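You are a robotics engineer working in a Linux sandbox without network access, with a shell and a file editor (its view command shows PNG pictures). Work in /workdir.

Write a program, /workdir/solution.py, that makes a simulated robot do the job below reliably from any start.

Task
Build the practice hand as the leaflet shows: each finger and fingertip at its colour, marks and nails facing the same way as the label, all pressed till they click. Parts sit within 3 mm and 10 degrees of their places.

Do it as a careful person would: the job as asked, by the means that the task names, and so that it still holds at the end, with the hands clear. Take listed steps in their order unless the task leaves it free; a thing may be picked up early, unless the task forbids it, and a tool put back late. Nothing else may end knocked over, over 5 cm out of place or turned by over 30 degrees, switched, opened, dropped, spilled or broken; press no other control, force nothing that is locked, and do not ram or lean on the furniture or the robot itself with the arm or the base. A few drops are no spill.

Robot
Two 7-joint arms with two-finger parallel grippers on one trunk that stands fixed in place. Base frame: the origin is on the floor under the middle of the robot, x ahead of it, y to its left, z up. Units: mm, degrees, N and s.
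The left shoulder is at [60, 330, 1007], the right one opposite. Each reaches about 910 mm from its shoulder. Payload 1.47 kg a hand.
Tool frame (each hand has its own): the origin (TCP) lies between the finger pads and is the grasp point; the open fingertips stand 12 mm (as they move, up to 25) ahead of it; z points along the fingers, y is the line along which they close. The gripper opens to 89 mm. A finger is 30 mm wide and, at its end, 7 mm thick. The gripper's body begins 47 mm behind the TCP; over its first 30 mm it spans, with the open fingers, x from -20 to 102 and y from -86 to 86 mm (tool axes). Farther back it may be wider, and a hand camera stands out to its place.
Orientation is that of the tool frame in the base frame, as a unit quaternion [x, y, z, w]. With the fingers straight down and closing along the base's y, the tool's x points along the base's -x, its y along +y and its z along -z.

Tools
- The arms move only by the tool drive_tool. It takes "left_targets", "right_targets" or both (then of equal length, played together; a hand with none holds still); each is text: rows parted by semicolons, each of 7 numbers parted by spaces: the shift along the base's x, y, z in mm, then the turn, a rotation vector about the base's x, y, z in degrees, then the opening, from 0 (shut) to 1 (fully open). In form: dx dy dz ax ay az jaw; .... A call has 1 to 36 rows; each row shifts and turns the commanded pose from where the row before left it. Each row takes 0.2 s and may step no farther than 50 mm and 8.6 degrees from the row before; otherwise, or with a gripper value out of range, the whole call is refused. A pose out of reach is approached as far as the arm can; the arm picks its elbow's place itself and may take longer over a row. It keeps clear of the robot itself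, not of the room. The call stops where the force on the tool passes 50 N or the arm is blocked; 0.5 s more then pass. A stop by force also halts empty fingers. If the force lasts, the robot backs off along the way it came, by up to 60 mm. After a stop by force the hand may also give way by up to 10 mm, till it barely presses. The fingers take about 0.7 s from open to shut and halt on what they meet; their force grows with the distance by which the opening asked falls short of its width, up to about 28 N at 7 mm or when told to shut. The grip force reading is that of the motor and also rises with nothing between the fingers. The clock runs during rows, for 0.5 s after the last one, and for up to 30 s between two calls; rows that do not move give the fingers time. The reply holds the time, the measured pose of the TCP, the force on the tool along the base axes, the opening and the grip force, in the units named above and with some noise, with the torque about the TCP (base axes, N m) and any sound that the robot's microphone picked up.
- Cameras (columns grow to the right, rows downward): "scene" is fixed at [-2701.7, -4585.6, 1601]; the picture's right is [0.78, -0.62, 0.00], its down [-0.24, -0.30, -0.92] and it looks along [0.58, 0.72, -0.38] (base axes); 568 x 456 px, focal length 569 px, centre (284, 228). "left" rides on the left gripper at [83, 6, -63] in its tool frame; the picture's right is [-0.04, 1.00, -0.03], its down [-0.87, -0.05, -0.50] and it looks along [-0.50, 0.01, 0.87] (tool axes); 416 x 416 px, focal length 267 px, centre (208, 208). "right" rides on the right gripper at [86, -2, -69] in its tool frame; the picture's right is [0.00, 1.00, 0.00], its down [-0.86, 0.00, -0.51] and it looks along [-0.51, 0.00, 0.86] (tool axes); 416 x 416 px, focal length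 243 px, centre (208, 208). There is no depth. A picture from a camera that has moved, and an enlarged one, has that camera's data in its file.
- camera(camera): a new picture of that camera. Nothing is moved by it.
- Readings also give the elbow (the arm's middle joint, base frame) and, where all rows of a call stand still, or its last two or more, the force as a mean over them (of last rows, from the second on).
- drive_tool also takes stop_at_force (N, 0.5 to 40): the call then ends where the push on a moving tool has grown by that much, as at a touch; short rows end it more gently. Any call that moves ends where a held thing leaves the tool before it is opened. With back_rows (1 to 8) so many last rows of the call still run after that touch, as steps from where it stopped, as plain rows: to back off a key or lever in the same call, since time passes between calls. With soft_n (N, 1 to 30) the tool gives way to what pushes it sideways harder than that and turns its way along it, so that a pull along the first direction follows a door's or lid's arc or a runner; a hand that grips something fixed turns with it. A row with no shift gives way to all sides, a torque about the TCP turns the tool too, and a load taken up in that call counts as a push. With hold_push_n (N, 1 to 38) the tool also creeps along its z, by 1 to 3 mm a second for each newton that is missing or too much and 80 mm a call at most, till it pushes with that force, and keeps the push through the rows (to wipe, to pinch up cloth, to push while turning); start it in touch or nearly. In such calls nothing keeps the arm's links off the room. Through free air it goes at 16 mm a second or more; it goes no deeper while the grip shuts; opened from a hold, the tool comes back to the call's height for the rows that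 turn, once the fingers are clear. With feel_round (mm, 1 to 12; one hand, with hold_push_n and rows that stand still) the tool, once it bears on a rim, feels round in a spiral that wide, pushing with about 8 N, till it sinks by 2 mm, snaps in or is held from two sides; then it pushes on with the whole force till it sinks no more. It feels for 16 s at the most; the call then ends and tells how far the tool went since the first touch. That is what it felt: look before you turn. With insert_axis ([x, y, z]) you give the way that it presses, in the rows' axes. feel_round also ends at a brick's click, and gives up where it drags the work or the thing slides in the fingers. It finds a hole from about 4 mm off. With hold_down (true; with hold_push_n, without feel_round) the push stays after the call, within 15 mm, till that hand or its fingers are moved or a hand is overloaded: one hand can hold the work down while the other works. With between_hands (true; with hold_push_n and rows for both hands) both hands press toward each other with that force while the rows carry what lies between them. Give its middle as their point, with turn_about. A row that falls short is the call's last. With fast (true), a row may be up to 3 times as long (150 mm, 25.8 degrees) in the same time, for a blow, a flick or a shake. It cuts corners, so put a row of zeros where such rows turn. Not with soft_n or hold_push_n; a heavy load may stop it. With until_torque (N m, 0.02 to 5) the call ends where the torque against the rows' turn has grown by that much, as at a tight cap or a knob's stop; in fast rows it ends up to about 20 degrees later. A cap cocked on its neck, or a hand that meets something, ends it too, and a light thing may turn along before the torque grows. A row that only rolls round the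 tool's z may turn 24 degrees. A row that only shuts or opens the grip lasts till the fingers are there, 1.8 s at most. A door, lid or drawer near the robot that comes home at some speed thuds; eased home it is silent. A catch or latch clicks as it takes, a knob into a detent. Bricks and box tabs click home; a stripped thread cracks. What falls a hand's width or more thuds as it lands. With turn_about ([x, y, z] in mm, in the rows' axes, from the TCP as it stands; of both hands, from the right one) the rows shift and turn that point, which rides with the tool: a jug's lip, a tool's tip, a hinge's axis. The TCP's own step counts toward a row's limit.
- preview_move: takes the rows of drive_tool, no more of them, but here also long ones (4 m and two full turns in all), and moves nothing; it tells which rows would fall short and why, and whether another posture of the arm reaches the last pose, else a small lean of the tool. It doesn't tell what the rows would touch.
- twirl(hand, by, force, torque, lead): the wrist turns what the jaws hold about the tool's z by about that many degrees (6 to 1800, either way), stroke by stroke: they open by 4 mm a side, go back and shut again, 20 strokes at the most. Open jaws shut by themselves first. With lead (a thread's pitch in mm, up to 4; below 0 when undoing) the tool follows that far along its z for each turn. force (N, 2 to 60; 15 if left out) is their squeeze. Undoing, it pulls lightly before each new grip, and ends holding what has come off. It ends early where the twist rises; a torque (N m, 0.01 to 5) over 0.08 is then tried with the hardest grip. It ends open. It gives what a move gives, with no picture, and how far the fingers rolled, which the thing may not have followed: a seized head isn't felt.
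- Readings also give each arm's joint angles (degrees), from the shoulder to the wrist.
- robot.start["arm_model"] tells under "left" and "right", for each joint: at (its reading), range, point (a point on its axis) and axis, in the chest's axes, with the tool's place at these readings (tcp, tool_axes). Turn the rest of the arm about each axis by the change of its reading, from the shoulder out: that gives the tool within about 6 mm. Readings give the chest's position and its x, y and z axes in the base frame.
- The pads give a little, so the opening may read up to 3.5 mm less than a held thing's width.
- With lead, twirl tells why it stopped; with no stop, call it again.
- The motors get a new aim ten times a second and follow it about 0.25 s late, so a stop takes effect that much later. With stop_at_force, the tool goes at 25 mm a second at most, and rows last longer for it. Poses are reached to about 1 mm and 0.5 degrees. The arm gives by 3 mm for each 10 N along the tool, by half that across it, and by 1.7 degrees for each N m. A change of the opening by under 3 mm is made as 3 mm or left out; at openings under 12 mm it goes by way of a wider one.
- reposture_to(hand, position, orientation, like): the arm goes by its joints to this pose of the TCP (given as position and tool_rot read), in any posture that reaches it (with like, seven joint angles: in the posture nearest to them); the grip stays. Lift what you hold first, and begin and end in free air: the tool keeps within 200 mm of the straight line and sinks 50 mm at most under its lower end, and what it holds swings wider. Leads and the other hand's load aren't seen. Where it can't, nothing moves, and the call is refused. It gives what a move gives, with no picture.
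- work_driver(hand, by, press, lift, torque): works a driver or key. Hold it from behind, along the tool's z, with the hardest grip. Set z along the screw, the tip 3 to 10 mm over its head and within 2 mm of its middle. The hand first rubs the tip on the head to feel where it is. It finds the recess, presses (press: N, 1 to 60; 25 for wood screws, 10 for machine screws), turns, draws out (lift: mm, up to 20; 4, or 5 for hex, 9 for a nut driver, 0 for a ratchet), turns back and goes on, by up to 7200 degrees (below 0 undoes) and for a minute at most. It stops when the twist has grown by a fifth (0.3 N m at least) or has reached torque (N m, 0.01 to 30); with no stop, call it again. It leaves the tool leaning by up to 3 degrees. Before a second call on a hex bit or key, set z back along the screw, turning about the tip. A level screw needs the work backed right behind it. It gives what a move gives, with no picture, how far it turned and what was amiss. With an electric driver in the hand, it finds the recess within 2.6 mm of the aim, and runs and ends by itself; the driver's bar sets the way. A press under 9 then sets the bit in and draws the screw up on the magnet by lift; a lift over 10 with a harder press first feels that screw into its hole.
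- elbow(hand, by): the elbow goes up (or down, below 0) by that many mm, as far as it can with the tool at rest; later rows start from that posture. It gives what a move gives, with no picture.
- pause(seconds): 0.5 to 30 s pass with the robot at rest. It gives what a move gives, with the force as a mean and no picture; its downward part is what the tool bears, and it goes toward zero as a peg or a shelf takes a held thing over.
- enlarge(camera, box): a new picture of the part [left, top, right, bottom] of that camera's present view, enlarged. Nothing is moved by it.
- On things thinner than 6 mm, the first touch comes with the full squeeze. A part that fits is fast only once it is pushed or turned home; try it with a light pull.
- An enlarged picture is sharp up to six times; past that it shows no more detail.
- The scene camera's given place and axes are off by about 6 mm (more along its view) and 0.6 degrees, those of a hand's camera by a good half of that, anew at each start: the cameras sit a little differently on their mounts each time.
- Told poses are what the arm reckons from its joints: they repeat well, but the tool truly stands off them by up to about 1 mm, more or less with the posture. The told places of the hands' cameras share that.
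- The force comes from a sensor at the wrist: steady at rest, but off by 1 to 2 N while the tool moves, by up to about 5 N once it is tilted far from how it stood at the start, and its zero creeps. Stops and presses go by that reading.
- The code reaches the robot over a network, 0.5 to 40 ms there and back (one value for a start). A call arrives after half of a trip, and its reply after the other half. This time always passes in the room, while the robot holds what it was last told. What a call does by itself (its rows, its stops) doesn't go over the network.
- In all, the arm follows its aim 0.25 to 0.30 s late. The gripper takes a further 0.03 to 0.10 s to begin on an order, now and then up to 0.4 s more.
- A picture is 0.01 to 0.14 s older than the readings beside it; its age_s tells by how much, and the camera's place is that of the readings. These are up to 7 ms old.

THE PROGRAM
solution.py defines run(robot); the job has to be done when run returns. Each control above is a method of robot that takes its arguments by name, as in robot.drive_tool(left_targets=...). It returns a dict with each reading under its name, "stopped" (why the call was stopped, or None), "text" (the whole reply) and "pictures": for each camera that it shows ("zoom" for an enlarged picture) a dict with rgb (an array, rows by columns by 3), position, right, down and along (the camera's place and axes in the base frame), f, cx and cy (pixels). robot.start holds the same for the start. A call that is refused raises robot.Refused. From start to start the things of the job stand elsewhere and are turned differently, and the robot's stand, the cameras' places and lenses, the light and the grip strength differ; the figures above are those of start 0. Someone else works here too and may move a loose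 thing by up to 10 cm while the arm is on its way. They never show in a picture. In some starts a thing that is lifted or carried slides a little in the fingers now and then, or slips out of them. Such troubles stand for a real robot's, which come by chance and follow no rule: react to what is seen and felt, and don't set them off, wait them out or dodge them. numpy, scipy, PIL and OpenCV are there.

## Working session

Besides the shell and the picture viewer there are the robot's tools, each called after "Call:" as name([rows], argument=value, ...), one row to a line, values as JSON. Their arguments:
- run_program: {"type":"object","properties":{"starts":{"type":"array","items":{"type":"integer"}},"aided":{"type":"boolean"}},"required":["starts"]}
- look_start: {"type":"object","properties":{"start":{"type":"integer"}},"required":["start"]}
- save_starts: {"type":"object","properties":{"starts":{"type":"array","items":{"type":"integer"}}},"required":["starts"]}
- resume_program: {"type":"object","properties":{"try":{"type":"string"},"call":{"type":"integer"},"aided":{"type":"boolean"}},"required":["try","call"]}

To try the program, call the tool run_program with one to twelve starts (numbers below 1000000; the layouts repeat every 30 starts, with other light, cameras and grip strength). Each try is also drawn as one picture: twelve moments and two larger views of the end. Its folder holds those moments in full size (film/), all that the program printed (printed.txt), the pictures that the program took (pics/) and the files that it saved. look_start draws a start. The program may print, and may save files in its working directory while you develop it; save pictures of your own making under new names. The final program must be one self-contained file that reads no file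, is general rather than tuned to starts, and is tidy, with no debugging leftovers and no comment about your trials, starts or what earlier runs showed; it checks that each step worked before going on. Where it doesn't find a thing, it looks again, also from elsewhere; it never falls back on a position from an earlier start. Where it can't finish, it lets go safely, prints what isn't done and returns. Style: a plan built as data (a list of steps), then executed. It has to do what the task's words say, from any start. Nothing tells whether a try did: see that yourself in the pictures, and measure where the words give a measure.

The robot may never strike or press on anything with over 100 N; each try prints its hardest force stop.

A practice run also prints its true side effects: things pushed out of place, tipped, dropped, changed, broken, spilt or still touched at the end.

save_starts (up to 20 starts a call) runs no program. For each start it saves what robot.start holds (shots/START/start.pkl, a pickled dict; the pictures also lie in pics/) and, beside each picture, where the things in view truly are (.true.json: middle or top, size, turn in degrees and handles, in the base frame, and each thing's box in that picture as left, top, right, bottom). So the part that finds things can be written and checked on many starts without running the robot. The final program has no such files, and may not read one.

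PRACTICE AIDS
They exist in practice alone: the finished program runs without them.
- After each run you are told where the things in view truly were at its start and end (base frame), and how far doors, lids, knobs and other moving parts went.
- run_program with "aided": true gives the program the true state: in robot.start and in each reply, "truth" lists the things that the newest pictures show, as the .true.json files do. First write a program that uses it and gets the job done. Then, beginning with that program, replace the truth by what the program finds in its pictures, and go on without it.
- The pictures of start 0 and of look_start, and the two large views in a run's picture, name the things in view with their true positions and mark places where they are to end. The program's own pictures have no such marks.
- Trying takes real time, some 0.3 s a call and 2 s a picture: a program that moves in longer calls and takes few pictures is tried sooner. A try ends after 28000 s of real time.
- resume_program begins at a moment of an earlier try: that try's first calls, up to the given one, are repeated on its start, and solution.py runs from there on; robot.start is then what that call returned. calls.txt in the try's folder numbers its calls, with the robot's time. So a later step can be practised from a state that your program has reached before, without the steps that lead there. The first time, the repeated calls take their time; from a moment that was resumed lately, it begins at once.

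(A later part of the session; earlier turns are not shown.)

```bash
cd /workdir && cat src/a_geom.py src/b_views.py src/c_shapes.py src/d_render.py
```

```text
"""Builds the practice hand: palm on the stand, then the fingers, then the fingertips.

Lengths are in mm, angles in degrees, forces in N. Poses are 4 x 4 matrices.
Every part has its own frame: z runs up along it, and its mark or nail faces -y.
"""
from copy import copy
from dataclasses import dataclass, field
from functools import cache
from itertools import combinations, product

import cv2
import numpy as np
from scipy import ndimage
from scipy.optimize import least_squares
from scipy.spatial.transform import Rotation

cv2.setNumThreads(1)
RANDOM = np.random.default_rng(0)


# ---------------------------------------------------------------- geometry

EX, EY, UP = np.eye(3)
TOOL_DOWN = np.diag([1.0, -1.0, -1.0])


def norm(v):
    return np.linalg.norm(v, axis=-1)


def unit(v):
    v = np.asarray(v, float)
    return v / (norm(v)[..., None] + 1e-12)


def heading(degrees):
    a = np.radians(degrees)
    return np.stack([np.cos(a), np.sin(a), np.zeros_like(a)], -1)


def bearing(v):
    return np.degrees(np.arctan2(v[..., 1], v[..., 0]))


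def turn(rotvec):
    """The rotation matrix of a rotation vector given in degrees."""
    return Rotation.from_rotvec(np.asarray(rotvec, float), degrees=True).as_matrix()


def rotvec(R):
    return Rotation.from_matrix(R).as_rotvec(degrees=True)


def axes(z, x):
    """The frame whose z is given and whose x lies as near to the given one as it can."""
    z = unit(z)
    x = unit(x - z * np.sum(z * x, -1, keepdims=True))
    z = np.broadcast_to(z, x.shape)
    return np.stack([x, np.cross(z, x), z], -1)


def pose(p=(0, 0, 0), R=np.eye(3)):
    p, R = np.asarray(p, float), np.asarray(R, float)
    T = np.zeros(np.broadcast_shapes(p.shape[:-1], R.shape[:-2]) + (4, 4))
    T[..., :3, :3], T[..., :3, 3], T[..., 3, 3] = R, p, 1
    return T


def invert(T):
    R = np.swapaxes(T[..., :3, :3], -1, -2)
    return pose(-(R @ T[..., :3, 3:])[..., 0], R)


def place(T, points):
    """Points (n, 3) of a frame, carried by its pose or poses."""
    return np.asarray(points, float) @ np.swapaxes(T[..., :3, :3], -1, -2) + T[..., None, :3, 3]


def point(T, p):
    return place(T, [p])[..., 0, :]


def shifted(T, by):
    return pose(T[..., :3, 3] + by, T[..., :3, :3])


def apart(A, B):
    """Distance and angle between two poses."""
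    return norm(A[:3, 3] - B[:3, 3]), norm(rotvec(A[:3, :3].T @ B[:3, :3]))


def lattice(*ranges):
    return np.stack(np.meshgrid(*ranges, indexing='ij'), -1).reshape(-1, len(ranges)).astype(float)


# ---------------------------------------------------------------- the arms

SIDES = ('left', 'right')
OTHER = {'left': 'right', 'right': 'left'}
SHOULDER = {'left': np.array([60.0, 330, 1007]), 'right': np.array([60.0, -330, 1007])}
MIRROR = {'left': np.array([-1, 1, -1, 1, -1, 1, -1]), 'right': np.ones(7)}
UPPER_ARM, UPPER_BEND = np.hypot(52.5, 293), np.arctan2(52.5, 293)
FOREARM, FORE_BEND = np.hypot(77.5, 342.5), np.arctan2(77.5, 342.5)
TOOL_LENGTH, WRIST_OFFSET = 247, 76
FULL_OPENING = 89


@dataclass
class Posture:
    """Elbow-up postures for a stack of tool poses."""
    joints: np.ndarray
    spare: np.ndarray
    wrist: np.ndarray
    forearm: np.ndarray

    def ease(self):
        """How far each posture is from a stretched arm, a straight wrist or a joint's end; below 0 is out."""
        q = self.joints
        return np.min([self.spare - 8, 3 * (q[:, 5] - 24), 3 * (150 - q[:, 5]), 3 * (150 - abs(q[:, 4])),
                       3 * (168 - abs(q[:, 6])), 3 * (150 - q[:, 3])], 0)


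def posture(side, T):
    T = T.reshape(-1, 4, 4)
    x, z = T[:, :3, 0], T[:, :3, 2]
    flange = T[:, :3, 3] - TOOL_LENGTH * z - SHOULDER[side]
    fore = unit(flange * [1, 1, 0]) - 0.3 * UP
    for _ in range(6):
        outward = unit(fore - z * np.sum(fore * z, 1)[:, None])
        wrist = flange - WRIST_OFFSET * outward
        span = np.clip(norm(wrist), 120, UPPER_ARM + FOREARM - 0.01)
        lean = np.arctan2(norm(wrist[:, :2]), wrist[:, 2])
        upper = lean - UPPER_BEND - np.arccos((UPPER_ARM**2 + span**2 - FOREARM**2) / (2 * UPPER_ARM * span))
        lower = lean + FORE_BEND + np.arccos((FOREARM**2 + span**2 - UPPER_ARM**2) / (2 * FOREARM * span))
        radial = unit(wrist * [1, 1, 0])
        fore = radial * np.sin(lower)[:, None] + UP * np.cos(lower)[:, None]

    def angle(a, b, about):
        return np.arctan2(np.sum(np.cross(a, b) * about, 1), np.sum(a * b, 1))

    joints = np.stack([np.arctan2(wrist[:, 1], wrist[:, 0]), upper, 0 * upper, lower - upper,
                       angle(np.cross(UP, radial), np.cross(outward, z), fore),
                       np.arccos(np.clip(np.sum(fore * z, 1), -1, 1)), angle(outward, x, z)], 1)
    return Posture(np.degrees(joints) * MIRROR[side], UPPER_ARM + FOREARM - norm(wrist),
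                   wrist + SHOULDER[side], fore)


def lean_and_yaw(R):
    """A tool's turn as a yaw about the vertical, followed by a lean from pointing straight down."""
    axis = np.cross(-UP, R[:, 2])
    lean = unit(axis) * np.degrees(np.arctan2(norm(axis), -R[2, 2]))
    return lean, bearing((turn(-lean) @ R)[:, 0])


def leaning(lean, yaw):
    return turn(lean) @ turn(np.asarray(yaw, float)[..., None] * UP) @ TOOL_DOWN


def glide(side, A, B, step=40):
    """Tool poses along the straight line from A to B, rolling the way the last joint allows."""
    (lean_a, yaw_a), (lean_b, yaw_b) = lean_and_yaw(A[:3, :3]), lean_and_yaw(B[:3, :3])
    rolls = posture(side, np.array([A, B])).joints[:, 6] * -MIRROR[side][6]
    swing = np.diff(bearing(np.array([A[:3, 3], B[:3, 3]]) - SHOULDER[side]))[0]
    yaw_by = (yaw_b - yaw_a + 180) % 360 - 180
    if abs(yaw_by) > 12:
        yaw_by += 360 * round((rolls[1] - rolls[0] + swing - yaw_by) / 360)
    count = np.ceil(max(1, norm(B[:3, 3] - A[:3, 3]) / step, (abs(yaw_by) + norm(lean_b - lean_a)) / 8.2))
    s = np.arange(1, count + 1)[:, None] / count
    return pose(A[:3, 3] + s * (B[:3, 3] - A[:3, 3]),
                leaning(lean_a + s * (lean_b - lean_a), yaw_a + s[:, 0] * yaw_by))


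# ---------------------------------------------------------------- pictures

def sample(image, at, outside=0.0):
    """The image's values at any array of (column, row) places."""
    flat = np.clip(at.reshape(-1, 2), -9, 9999).astype(np.float32)
    grid = np.concatenate([flat, np.zeros((-len(flat) % 512 or 512, 2), np.float32)]).reshape(-1, 512, 2)
    values = cv2.remap(image, grid, None, cv2.INTER_LINEAR, borderValue=(outside,) * 4)
    return values.reshape((-1,) + image.shape[2:])[:len(flat)].reshape(at.shape[:-1] + image.shape[2:])


def blur(image, sigma):
    return cv2.GaussianBlur(image, (0, 0), sigma)


def camera_pose(picture):
    return pose(picture['position'], axes(np.array(picture['along']), np.array(picture['right'])))


class View:
    """A picture from a hand's camera, and how that hand stood."""

    def __init__(self, picture, side=None, tool=None, opening=None, correction=np.eye(4)):
        self.side, self.tool, self.opening = side, tool, opening
        self.rgb = np.ascontiguousarray(picture['rgb'], np.uint8)
        self.size = np.array(self.rgb.shape[1::-1])
        self.f, self.centre = picture['f'], np.array([picture['cx'], picture['cy']]) - 0.5
        self.told = camera_pose(picture)
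        self.camera = self.told @ correction
        self.share = None

    @property
    def eye(self):
        return self.camera[:3, 3]

    def pixels(self, local):
        return self.centre + self.f * local[..., :2] / np.maximum(local[..., 2:], 1)

    def project(self, points):
        return self.pixels((points - self.eye) @ self.camera[:3, :3])

    def shows(self, points, border=0):
        at = self.project(points)
        return np.all((at > border) & (at < self.size - 1 - border), -1)

    def sightlines(self, at):
        """Directions through these pixels in the camera's axes, one unit deep."""
        return np.concatenate([(at - self.centre) / self.f, np.ones(at.shape[:-1] + (1,))], -1)

    def on_level(self, at, z):
        return meet_level(self.camera, self.sightlines(at), z)


def meet_level(camera, sightlines, z):
    rays = (camera[..., :3, :3] @ sightlines[..., None])[..., 0]
    return camera[..., :3, 3] + rays * ((z - camera[..., 2, 3]) / np.minimum(rays[..., 2], -1e-3))[..., None]


# ---------------------------------------------------------------- shapes

COLOURS = ('red', 'yellow', 'teal', 'purple', 'pink')
MATERIALS = COLOURS + ('cream', 'board', 'grey', 'black', 'white', 'hole', 'table')


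class Shape:
    """Smooth patches of one material each, given as (material, triangles)."""

    def __init__(self, patches):
        self.corners = np.concatenate([triangles for _, triangles in patches])
        self.patch = np.repeat(np.arange(len(patches)), [len(triangles) for _, triangles in patches])
        self.material = np.array([MATERIALS.index(name) for name, _ in patches])[self.patch]
        self.low, self.high = self.corners.min((0, 1)), self.corners.max((0, 1))
        self.middle, self.radius = (self.low + self.high) / 2, norm(self.high - self.low) / 2


def oval(z, half_x, half_y, corner, x=0, y=0, steps=7):
    """A level rectangle with rounded corners."""
    corner = min(corner, half_x, half_y)
    quarters = [corner * heading(np.linspace(0, 90, steps) + 90 * k) + [sx * (half_x - corner), sy * (half_y - corner), 0]
                for k, (sx, sy) in enumerate([(1, 1), (-1, 1), (-1, -1), (1, -1)])]
    return np.concatenate(quarters) + [x, y, z]


def circle(z, radius, steps=32):
    return radius * heading(np.arange(steps) * 360 / steps) + z * UP


def rectangle(z, half_x, half_y, x=0, y=0):
    return oval(z, half_x, half_y, 0, x, y, steps=1)


def sheet(rows):
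    rows = np.asarray(rows)
    a, b, c, d = rows[:-1, :-1], rows[:-1, 1:], rows[1:, 1:], rows[1:, :-1]
    return np.concatenate([np.stack(corners, -2).reshape(-1, 3, 3) for corners in ((a, b, c), (a, c, d))])


def tube(rings):
    return sheet([np.vstack([ring, ring[:1]]) for ring in rings])


def lid(ring):
    return np.stack([np.broadcast_to(ring.mean(0), ring.shape), ring, np.roll(ring, -1, 0)], 1)


def solid(material, rings):
    return [(material, tube(rings)), (material, lid(rings[-1])), (material, lid(rings[0][::-1]))]


def block(material, low, high):
    (x, y, _), (half_x, half_y, _) = np.add(low, high) / 2, np.subtract(high, low) / 2
    rings = np.array([rectangle(z, half_x, half_y, x, y) for z in (low[2], high[2])])
    return [(material, sheet(rings[:, [k - 1, k]])) for k in range(4)] + solid(material, rings)[1:]


def peg(material, half_x, half_y, bottom, top, x=0, y=0):
    return block(material, (x - half_x, y - half_y, bottom), (x + half_x, y + half_y, top))


def arc(z, radius, half_angle, y=0, steps=9):
    """A level arc on the front side."""
    return radius * heading(np.linspace(-half_angle, half_angle, steps) - 90) + [0, y, z]


def finger_reach(opening):
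    """How far the gripper's finger tips stand ahead of the tool's origin."""
    return np.sqrt(57**2 - (opening / 2 - 8.2)**2) - 32


def fingers(opening):
    """The gripper's two pads with their mounts, as one patch."""
    tip, gap, triangles = finger_reach(opening), opening / 2 + 0.5, []
    for side, (half_x, inner, outer, back, front) in product((1, -1), ((14.8, 0, 7.5, -38, 0), (8, 7, 13.7, -60, -10))):
        low, high = sorted((side * (gap + inner), side * (gap + outer)))
        triangles += [face for _, face in block('black', (-half_x, low, tip + back), (half_x, high, tip + front))]
    return Shape([('black', np.concatenate(triangles))])


# ---------------------------------------------------------------- drawing shapes into views

def runs(first, count):
    """Expands runs of whole numbers: for each number, its run and itself."""
    count = np.maximum(count, 0).astype(int)
    run = np.repeat(np.arange(len(count)), count)
    return run, (first[run] + np.arange(len(run)) - (np.cumsum(count) - count)[run]).astype(int)


def render(view, shape, T):
    """For each pixel, the shape's triangle that it shows (or -1), and how deep that lies."""
    width, height = view.size
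    corners = place(invert(view.camera) @ T, shape.corners)
    normal = np.cross(corners[:, 1] - corners[:, 0], corners[:, 2] - corners[:, 0])
    offset = np.sum(normal * corners[:, 0], 1)
    faces = np.flatnonzero((offset < -1e-6) & (corners[..., 2].min(1) > 5))
    at = view.pixels(corners[faces])
    top = np.ceil(at[..., 1].min(1)).clip(0, height)
    k, row = runs(top, np.floor(at[..., 1].max(1)).clip(-1, height - 1) - top + 1)
    a, edge = at[k], (np.roll(at, 1, 1) - at)[k]
    s = (row[:, None] - a[..., 1]) / (edge[..., 1] + 1e-9)
    crossing, crosses = a[..., 0] + s * edge[..., 0], (s >= 0) & (s <= 1)
    left = np.ceil(np.where(crosses, crossing, 1e4).min(1)).clip(0, width)
    span, column = runs(left, np.floor(np.where(crosses, crossing, -1).max(1)).clip(-1, width - 1) - left + 1)
    face, row = faces[k[span]], row[span]
    depth = offset[face] / np.sum(normal[face] * view.sightlines(np.stack([column, row], -1)), 1)
    ahead = np.where(shape.material[face] == MATERIALS.index('hole'), 2.5, 0)
    nothing = 10**6 << 16
    nearest = np.full(width * height, nothing, np.int64)
    np.minimum.at(nearest, row * width + column, ((depth - ahead) * 100).astype(np.int64) << 16 | face)
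    nearest = nearest.reshape(height, width)
    face = np.where(nearest < nothing, nearest & 0xFFFF, -1)
    return face, (nearest >> 16) / 100 + 2.5 * (shape.material[face] == MATERIALS.index('hole'))


@dataclass
class Outline:
    """Points on a shape's visible edges; each normal points from the inner material to the outer one."""
    at: np.ndarray
    normal: np.ndarray
    points: np.ndarray
    face: np.ndarray
    inner: np.ndarray
    outer: np.ndarray


def outline(view, shape, T, cover, most=400):
    """The shape's edges in a view, but for those that the cover's depths hide."""
    face, depth = render(view, shape, T)
    patch = np.where(cover < depth - 0.5, -2, np.append(shape.patch, -1)[face])
    pairs = []
    for step in ([1, 0], [0, 1]):
        differs = patch[step[0]:, step[1]:] != patch[:len(patch) - step[0], :patch.shape[1] - step[1]]
        pairs.append(np.argwhere(differs)[:, None] + [[0, 0], step])
    pairs = np.concatenate(pairs)
    pairs = pairs[np.all((pairs >= 4) & (pairs < view.size[::-1] - 4), (1, 2))]
    pairs = pairs[RANDOM.permutation(len(pairs))[:most]]
    farther_first = np.diff(depth[pairs[..., 0], pairs[..., 1]])[:, 0] < 0
    pairs[farther_first] = pairs[farther_first, ::-1]
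    near, far = (tuple(pairs[:, k].T) for k in (0, 1))

    disc = lattice(range(-3, 4), range(-3, 4)).astype(int)
    disc = disc[norm(disc) < 3.7]
    around = patch[tuple(np.moveaxis(pairs[:, :1] + disc, -1, 0))]
    own, other = around == patch[near][:, None], around == patch[far][:, None]
    normal = (other.astype(float) - own) @ disc[:, ::-1]
    good = ((own | other).mean(1) > 0.9) & (norm(normal) > 42) & (patch[near] >= 0) & (patch[far] >= -1)
    at = pairs.mean(1)[:, ::-1]
    points = place(invert(T) @ view.camera, view.sightlines(at) * depth[near][:, None])
    material = np.append(shape.material, -1)
    return Outline(*(values[good] for values in (at, unit(normal), points, face[near],
                                                 material[face[near]], material[face[far]])))
```

```bash
cd /workdir && cat src/e_fit.py src/f_calib.py src/g_find.py
```

```text
# ---------------------------------------------------------------- telling materials by their colour

# Each look: material, its mean (redness, blueness, log brightness) against the table top,
# the spreads of these three, and how redness and blueness go together.
LOOKS = [
    ('red', (1.3, 0.1, -0.6), (0.4, 0.15, 0.5), 0.3),
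    ('yellow', (0.3, -0.8, -0.3), (0.2, 0.25, 0.5), -0.3),
    ('teal', (-0.7, 0.0, -0.5), (0.25, 0.1, 0.5), 0.0),
    ('purple', (0.5, 1.1, -0.6), (0.25, 0.35, 0.5), 0.7),
    ('pink', (0.65, 0.3, -0.1), (0.2, 0.13, 0.45), 0.6),
    ('cream', (0.14, -0.12, 0.1), (0.07, 0.04, 0.4), -0.2),
    ('board', (0.27, 0.03, 0.15), (0.07, 0.04, 0.3), 0.3),
    ('board', (0.42, 0.08, -0.35), (0.09, 0.05, 0.3), 0.4),
    ('table', (0.01, 0.0, 0.0), (0.045, 0.04, 0.35), -0.4),
    ('table', (0.02, 0.0, -1.1), (0.06, 0.06, 0.5), -0.2),
]


def tones(rgb):
    level = rgb.mean(-1)
    return np.stack([(rgb[..., 0] - rgb[..., 1]) / (level + 0.15), (rgb[..., 2] - rgb[..., 1]) / (level + 0.15),
                     np.log(level + 0.05)], -1)


def ramp(value, low, high):
    return np.clip((value - low) / (high - low), 0, 1)


def window(view, table, width):
    """A square of pixels about that wide on the table."""
    side = int(np.clip(width * view.f / (view.eye[2] - table), 5, 150)) | 1
    return np.ones((side, side), np.uint8)


def speckled(view, table):
    """From 0 to 1: how surely a pixel lies in no smooth patch."""
    level, square = np.log(blur(view.rgb.mean(2, dtype=np.float32), 0.8) + 25), window(view, table, 9)
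    return ramp(cv2.erode(cv2.morphologyEx(level, cv2.MORPH_GRADIENT, square), square), 0.07, 0.17)


def table_colour(views, table):
    pixels = []
    for view in views:
        sure = cv2.erode(speckled(view, table), np.ones((15, 15))) > 0.9
        pixels.append(blur(view.rgb, 3)[sure & (view.rgb.mean(2) > 60)])
    return np.median(np.concatenate(pixels), 0).astype(np.float32)


def classify(view, white, table):
    """Gives the view each pixel's share of each material, from 0 to 255."""
    tone = tones(blur(view.rgb / white, 0.9))
    share = np.full(tone.shape[:2] + (len(MATERIALS),), 1e-9, np.float32)
    for material, mean, spread, link in LOOKS:
        a, b, level = np.moveaxis((tone - np.float32(mean)) / np.float32(spread), -1, 0)
        distance = (a**2 + b**2 - 2 * link * a * b) / (1 - link**2) + level**2
        share[..., MATERIALS.index(material)] += (1 + distance / 10)**-6.5 / (np.prod(spread) * np.sqrt(1 - link**2))
    share /= share.sum(-1, keepdims=True)
    neutral, level, rough = share[..., MATERIALS.index('table')].copy(), tone[..., 2], speckled(view, table)
    rule = {'table': neutral * rough, 'grey': neutral * (1 - rough) * ramp(level, -1.0, -0.6),
            'black': ramp(level, -0.1, -1.0), 'white': (1 - share[..., :5].sum(-1)) * ramp(level, -0.3, 0.05),
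            'hole': ramp(cv2.morphologyEx(level, cv2.MORPH_BLACKHAT, window(view, table, 22)), 0.15, 0.45)}
    for material, value in rule.items():
        share[..., MATERIALS.index(material)] = value
    view.share = (255 * share).astype(np.uint8)


def share_at(view, at, material):
    column, row = np.moveaxis(np.clip(np.rint(at), 0, view.size - 1).astype(int), -1, 0)
    return view.share[row, column, material] / 255


# ---------------------------------------------------------------- fitting a shape to its edges

def find_edges(view, edge, reach):
    """For each outline point: how far along its normal the picture has that edge, and how surely."""
    steps = np.arange(-reach - 4, reach + 5)
    line = edge.at[:, None] + steps[:, None] * edge.normal[:, None]
    across = edge.normal[:, None, ::-1] * [1, -1]
    rgb = sum(sample(view.rgb, line + k * across).astype(np.float32) for k in (-2, -1, 0, 1, 2)) / 5
    strength = norm(ndimage.gaussian_filter1d(rgb, 0.8, axis=1, order=1))
    inner = share_at(view, line, edge.inner[:, None])
    outer = np.where(edge.outer[:, None] < 0, 1 - inner, share_at(view, line, edge.outer[:, None]))
    count = 2 * reach + 1
    inside, outside = (sum(share[:, k:k + count] for k in ks) / 3 for share, ks in ((inner, (0, 1, 2)), (outer, (6, 7, 8))))
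    before, here, after = (strength[:, k:k + count] for k in (3, 4, 5))
    sure = (0.1 + inside) * (0.2 + outside) * here / (here + 6) * (here >= np.maximum(before, after))
    best = np.arange(len(sure)), (sure * (1 - 0.3 * (steps[4:-4] / reach)**2)).argmax(1)
    return best[1] - reach + vertex(before[best], here[best], after[best]).clip(-0.5, 0.5), sure[best]


def fit(shape, T, views, covers, leeway=(8, 8, 8, 20, 20, 20), frame=np.eye(3), reaches=(4, 4, 2.5, 1.5, 0.9, 0.6)):
    """The pose near T whose edges lie on those in the views.

    The leeway tells how far T may be off, along and about the frame's axes. Each view may be off a little, too."""
    slips = [0.1 + norm(point(T, shape.middle) - view.eye) / 600 for view in views]
    prior = 1 / np.append(leeway, np.repeat(slips, 2))**2
    total = np.zeros(len(prior))
    for reach in reaches:
        centre = point(T, shape.middle)
        rows, misses, weights, grains = [np.zeros((0, len(prior)))], [[]], [[]], [[]]
        for k, (view, cover) in enumerate(zip(views, covers)):
            own = slice(6 + 2 * k, 8 + 2 * k)
            edge = outline(view, shape, shifted(T, view.camera[:3, :2] @ total[own]), cover)
            if len(edge.at) < 8:
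                continue
            points = place(T, edge.points)
            grain = np.maximum((points - view.eye) @ view.camera[:3, 2], 20) / view.f
            miss, sure = find_edges(view, edge, int(np.clip(reach / grain.mean(), 2, 36)))
            slope = -np.sum(edge.normal * view.sightlines(edge.at)[:, :2], 1)
            push = np.column_stack([edge.normal, slope]) @ view.camera[:3, :3].T
            row = np.zeros((len(miss), len(prior)))
            row[:, :3], row[:, 3:6] = push @ frame, np.radians(np.cross(points - centre, push) @ frame)
            row[:, own] = edge.normal
            rows.append(row), misses.append(miss * grain), grains.append(grain)
            weights.append(sure * 0.2 / (0.15**2 + (0.6 * grain)**2 + (0.1 * reach)**2))
        rows, misses, weights, grains = (np.concatenate(values) for values in (rows, misses, weights, grains))
        step = np.zeros(len(prior))
        for tightness in (0.5, 1, 2, 3, 4):
            weighted = rows.T * weights / (1 + ((misses - rows @ step) / np.maximum(reach / tightness, grains))**2)
            step = np.linalg.solve(weighted @ rows + np.diag(prior), weighted @ misses - prior * total)
        total += step
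        R = turn(frame @ step[3:6]) @ T[:3, :3]
        T = pose(centre + frame @ step[:3] - R @ shape.middle, R)
    global SHIFTS; SHIFTS=total[6:].reshape(-1,2)
    return T


# ---------------------------------------------------------------- the cameras' true seats and the table's height

ZONE = np.array([[380.0, -560], [960, 680]])


def zone_grid(step, z):
    xs, ys = (np.arange(*span, step) for span in ZONE.T)
    return lattice(xs, ys, [z]).reshape(len(xs), len(ys), 3)


def grain(view, grid):
    """The view's fine pattern, laid out on a level grid and evened in contrast."""
    at = view.project(grid)
    grey = sample(blur(view.rgb.mean(2, dtype=np.float32), 0.6), at)
    fine = grey - blur(grey, 3)
    return fine / np.sqrt(blur(fine**2, 6) + 9) * view.shows(grid, 3)


def matched_spots(views, z, slack):
    """Spots of the table's pattern that two views share: both views' numbers and sightlines."""
    step, half = 1.2, 16
    grid, reach = zone_grid(step, z), int(slack / step) + half
    flats = [grain(view, grid) for view in views]
    rich = [cv2.blur(flat**2, (2 * half + 1,) * 2) > 0.7 for flat in flats]
    spots = []
    for r, c in product(*(range(reach, n - reach, 30) for n in grid.shape[:2])):
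        for i, j in combinations([k for k in range(len(views)) if rich[k][r, c]], 2):
            fit = cv2.matchTemplate(flats[j][r - reach:r + reach + 1, c - reach:c + reach + 1],
                                    flats[i][r - half:r + half + 1, c - half:c + half + 1], cv2.TM_CCOEFF_NORMED)
            peak = np.unravel_index(fit.argmax(), fit.shape)
            if fit[peak] < 0.5 or min(peak) == 0 or max(peak) == len(fit) - 1:
                continue
            shift = np.zeros(3)
            for axis, line in enumerate((fit[:, peak[1]], fit[peak[0]])):
                shift[axis] = step * (peak[axis] + vertex(*line[peak[axis] - 1:peak[axis] + 2]) + half - reach)
            spots.append([i, j, *views[i].sightlines(views[i].project(grid[r, c])),
                          *views[j].sightlines(views[j].project(grid[r, c] + shift))])
    return np.array(spots).reshape(-1, 8)


def vertex(before, peak, after):
    return 0.5 * (after - before) / np.maximum(2 * peak - before - after, 1e-6)


def finger_tips(views):
    """The point between the finger tips in the camera's axes: as told, and as these views of one camera show it."""
    view = copy(views[0])
    view.rgb, view.share = np.max([v.rgb for v in views], 0), np.min([v.share for v in views], 0)
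    shape, reach = fingers(view.opening), finger_reach(view.opening)
    tip = point(view.tool, (0, 0, reach))
    in_tool = view.sightlines(lattice(*map(range, view.size))) @ view.camera[:3, :3].T @ view.tool[:3, :3]
    eye = point(invert(view.tool), view.eye)
    rear = eye[2] - eye[0] * in_tool[:, 2] / np.minimum(in_tool[:, 0], -1e-3) < reach - 34
    cover = np.where(rear, 0, np.inf).reshape(view.size).T
    seen = fit(shape, view.tool, [view], [cover], (5, 5, 5, 0.4, 0.4, 0.4), reaches=(10, 8, 5, 3, 2, 1, 1))
    global DV; DV=(view,shape,seen,cover)
    return point(invert(view.told), tip), point(invert(view.camera) @ seen, (0, 0, reach))


def calibrate(views, z):
    """Corrects each camera's told seat, so that all views agree on the table's pattern and on the fingers.

    Gives the corrections and the table's height."""
    told = np.array([view.told for view in views])
    owner = np.array([SIDES.index(view.side) for view in views])
    tips = np.array([finger_tips([view for view in views if view.side == side]) for side in SIDES])
    # The unknowns: both seats, the table's height, and where each view was truly taken from.
    leeway = np.concatenate([np.tile([3, 3, 3, 0.3, 0.3, 0.3], 2), [30], np.full(3 * len(views), 0.4)])
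    guess = np.zeros(len(leeway))

    def corrections(x):
        seats = x[:12].reshape(2, 6)
        return pose(seats[:, :3], turn(seats[:, 3:]))

    def misfit(x, spots, scale):
        cameras = shifted(told @ corrections(x)[owner], x[13:].reshape(-1, 3))
        a, b = (meet_level(cameras[spots[:, k].astype(int)], spots[:, 2 + 3 * k:5 + 3 * k], z + x[12]) for k in (0, 1))
        gaps = (a - b)[:, :2] / np.hypot(1, norm(a - b) / scale)[:, None]
        off_tips = place(corrections(x), tips[:, 1:])[:, 0] - tips[:, 0]
        return np.concatenate([gaps.ravel() / 0.3, off_tips.ravel() / 0.4, x / leeway])

    for slack, scales in ((26, (6, 2)), (5, (1, 0.4))):
        spots = matched_spots(views, z + guess[12], slack)
        for scale in scales:
            guess = least_squares(misfit, guess, args=(spots, scale), x_scale=leeway, max_nfev=25).x
        for view, k in zip(views, owner):
            view.camera = view.told @ corrections(guess)[k]
    global DBG; DBG=(len(spots), np.median(abs(misfit(guess,spots,99)))*.3, guess, misfit(guess,spots,1)[2*len(spots):][:6]*.4, tips[:,0]-tips[:,1])
    return dict(zip(SIDES, corrections(guess))), z + guess[12]


# ---------------------------------------------------------------- finding a shape in the views

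GAIN = np.array([{'cream': 1, 'board': 0.3, 'grey': 1.5, 'black': 0.5, 'white': 3, 'hole': 0.5}.get(name, 3) for name in MATERIALS])


@dataclass
class Specks:
    """For each of many directions: points that a shape shows from there, and a ring of points around it.

    The worth of a point is the area it stands for; the ring's is negative."""
    directions: np.ndarray
    points: np.ndarray
    material: np.ndarray
    worth: np.ndarray


@cache
def specks(shape, count=24, size=72):
    k = np.arange(64)
    height = 1 - (k + 0.5) / 32
    directions = heading(k * 137.508) * np.sqrt(1 - height**2)[:, None] + height[:, None] * UP
    grain, far = 2.4 * shape.radius / size, 12 * shape.radius
    kinds, rows = list(dict.fromkeys(shape.material)), []
    for direction in directions:
        view = View(dict(rgb=np.zeros((size, size, 3)), f=far / grain, cx=size / 2, cy=size / 2, along=-direction,
                         right=np.cross(direction, (0.1, 0.2, 1)), position=shape.middle + far * direction))
        face, depth = render(view, shape, np.eye(4))
        outside, nearest = ndimage.distance_transform_edt(face < 0, return_indices=True)
        regions = [((face >= 0) & (shape.material[face] == kind), kind, GAIN[kind]) for kind in kinds]
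        row = []
        for region, kind, gain in regions + [((outside > 1.2) & (outside < 3.7), kinds[0], -0.7 * GAIN[kinds[0]])]:
            at = np.argwhere(region)
            worth = gain * len(at) * grain**2 / count
            at = RANDOM.permutation(at)[np.arange(count) % len(at)] if len(at) else np.zeros((count, 2), int)
            points = place(view.camera, view.sightlines(at[:, ::-1]) * depth[tuple(nearest)][tuple(at.T)][:, None])
            row.append(np.column_stack([points, np.full(count, kind), np.full(count, worth)]))
        rows.append(np.concatenate(row))
    rows = np.array(rows, np.float32)
    return Specks(directions, rows[..., :3], rows[..., 3].astype(int), rows[..., 4])


def evidence(shape, poses, views, covers):
    """For each pose: how much the views speak for it, and how much they could at best."""
    model, total, most = specks(shape), np.zeros(len(poses)), np.zeros(len(poses))
    middles = point(poses, shape.middle)
    for view, cover in zip(views, covers):
        seen = np.flatnonzero(view.shows(middles, -40))
        local = (invert(view.camera) @ poses[seen]).astype(np.float32)
        k = ((point(invert(local), (0, 0, 0)) - shape.middle) @ model.directions.T).argmax(1)
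        points = model.points[k] @ local[:, :3, :3].swapaxes(1, 2) + local[:, None, :3, 3]
        at = (view.pixels(points) + 0.5).astype(int)
        inside = np.clip(at, 0, view.size - 1)
        pixel = inside[..., 1] * view.size[0] + inside[..., 0]
        worth = model.worth[k] * (np.all(at == inside, -1) & (cover.ravel()[pixel] > points[..., 2] - 4))
        share = view.share.ravel()[pixel * len(MATERIALS) + model.material[k]] / 255
        total[seen] += np.sum(worth * np.where(worth > 0, 2 * share - 1, share), 1)
        most[seen] += np.sum(np.maximum(worth, 0), 1)
    return total, most


def seeds(view, cover, signs, table):
    """Pixels around which each sign's material has at least its share within its width."""
    good = cover > 50
    for material, width, share in signs:
        good &= cv2.blur(view.share[..., MATERIALS.index(material)], window(view, table, width).shape) > 255 * share
    return np.argwhere(good)[:, ::-1]


def guesses(thing, views, covers, ground, count):
    """Resting poses that put a point of the thing's telling material on a pixel of that material."""
    model, kind = specks(thing.shape), MATERIALS.index(thing.signs[0][0])
    anchors, found = model.points[(model.material == kind) & (model.worth > 0)], [np.zeros((0, 4, 4))]
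    pixels = [seeds(view, cover, thing.signs, ground.table) for view, cover in zip(views, covers)]
    weights = np.sqrt([len(at) for at in pixels])
    for view, at, n in zip(views, pixels, (count * weights / max(weights.sum(), 1)).astype(int)):
        if n:
            T = pose(R=turn(RANDOM.uniform(0, 360, (n, 1)) * UP) @ RANDOM.choice(thing.rests, n))
            anchor, at = (T[:, :3, :3] @ RANDOM.choice(anchors, n)[..., None])[..., 0], RANDOM.choice(at, n)
            T[:, 2, 3] = ground.table - place(T, thing.hull)[..., 2].min(1)
            for _ in range(2):
                T[:, :3, 3] = view.on_level(at, T[:, 2, 3] + anchor[:, 2]) - anchor
                T[:, 2, 3] -= ground.gap(thing, T)
            found.append(T)
    return np.concatenate(found)


def climb(thing, poses, worth, keep=160):
    """The best poses after a search uphill in worth from the most promising ones."""
    values, size = worth(poses), thing.shape.radius
    for scale in (1, 1, 0.7, 0.7, 0.5, 0.5, 0.35, 0.25, 0.15):
        best = np.argsort(-values)[:keep]
        poses, values, keep = poses[best], values[best], max(int(keep * 0.65), 12)
        jolt = scale * RANDOM.normal(size=(len(poses), 14, 6)) * (RANDOM.random((len(poses), 14, 6)) < 0.6)
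        tipping = 0 if thing.flat else 1
        R = turn((jolt[..., 3:] * [7 * tipping, 7 * tipping, 15]).reshape(-1, 3)).reshape(-1, 14, 3, 3) @ poses[:, None, :3, :3]
        if thing.round:
            R = R @ turn(scale * RANDOM.normal(size=(R.size // 9, 1)) * 35 * UP).reshape(R.shape)
        middles = point(poses, thing.shape.middle)[:, None] + jolt[..., :3] * (1.5 + size / 14) * [1, 1, 0.6 * tipping]
        tried = pose(middles - R @ thing.shape.middle, R)
        gained = worth(tried.reshape(-1, 4, 4)).reshape(-1, 14)
        best = np.arange(len(poses)), gained.argmax(1)
        better = gained[best] > values
        poses[better], values[better] = tried[best][better], gained[best][better]
    return poses[np.argsort(-values)]


def agreement(shape, T, views, covers):
    """How much the views speak for this pose, pixel by pixel, and how much they could at best."""
    total = most = 0
    for view, cover in zip(views, covers):
        face, depth = render(view, shape, T)
        seen = (face >= 0) & (depth < cover + 0.5)
        material = shape.material[face[seen]]
        worth = GAIN[material] * (depth[seen] / view.f)**2
        total += worth @ (view.share[seen][np.arange(len(material)), material] / 127.5 - 1)
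        most += worth.sum()
    return total, most
```

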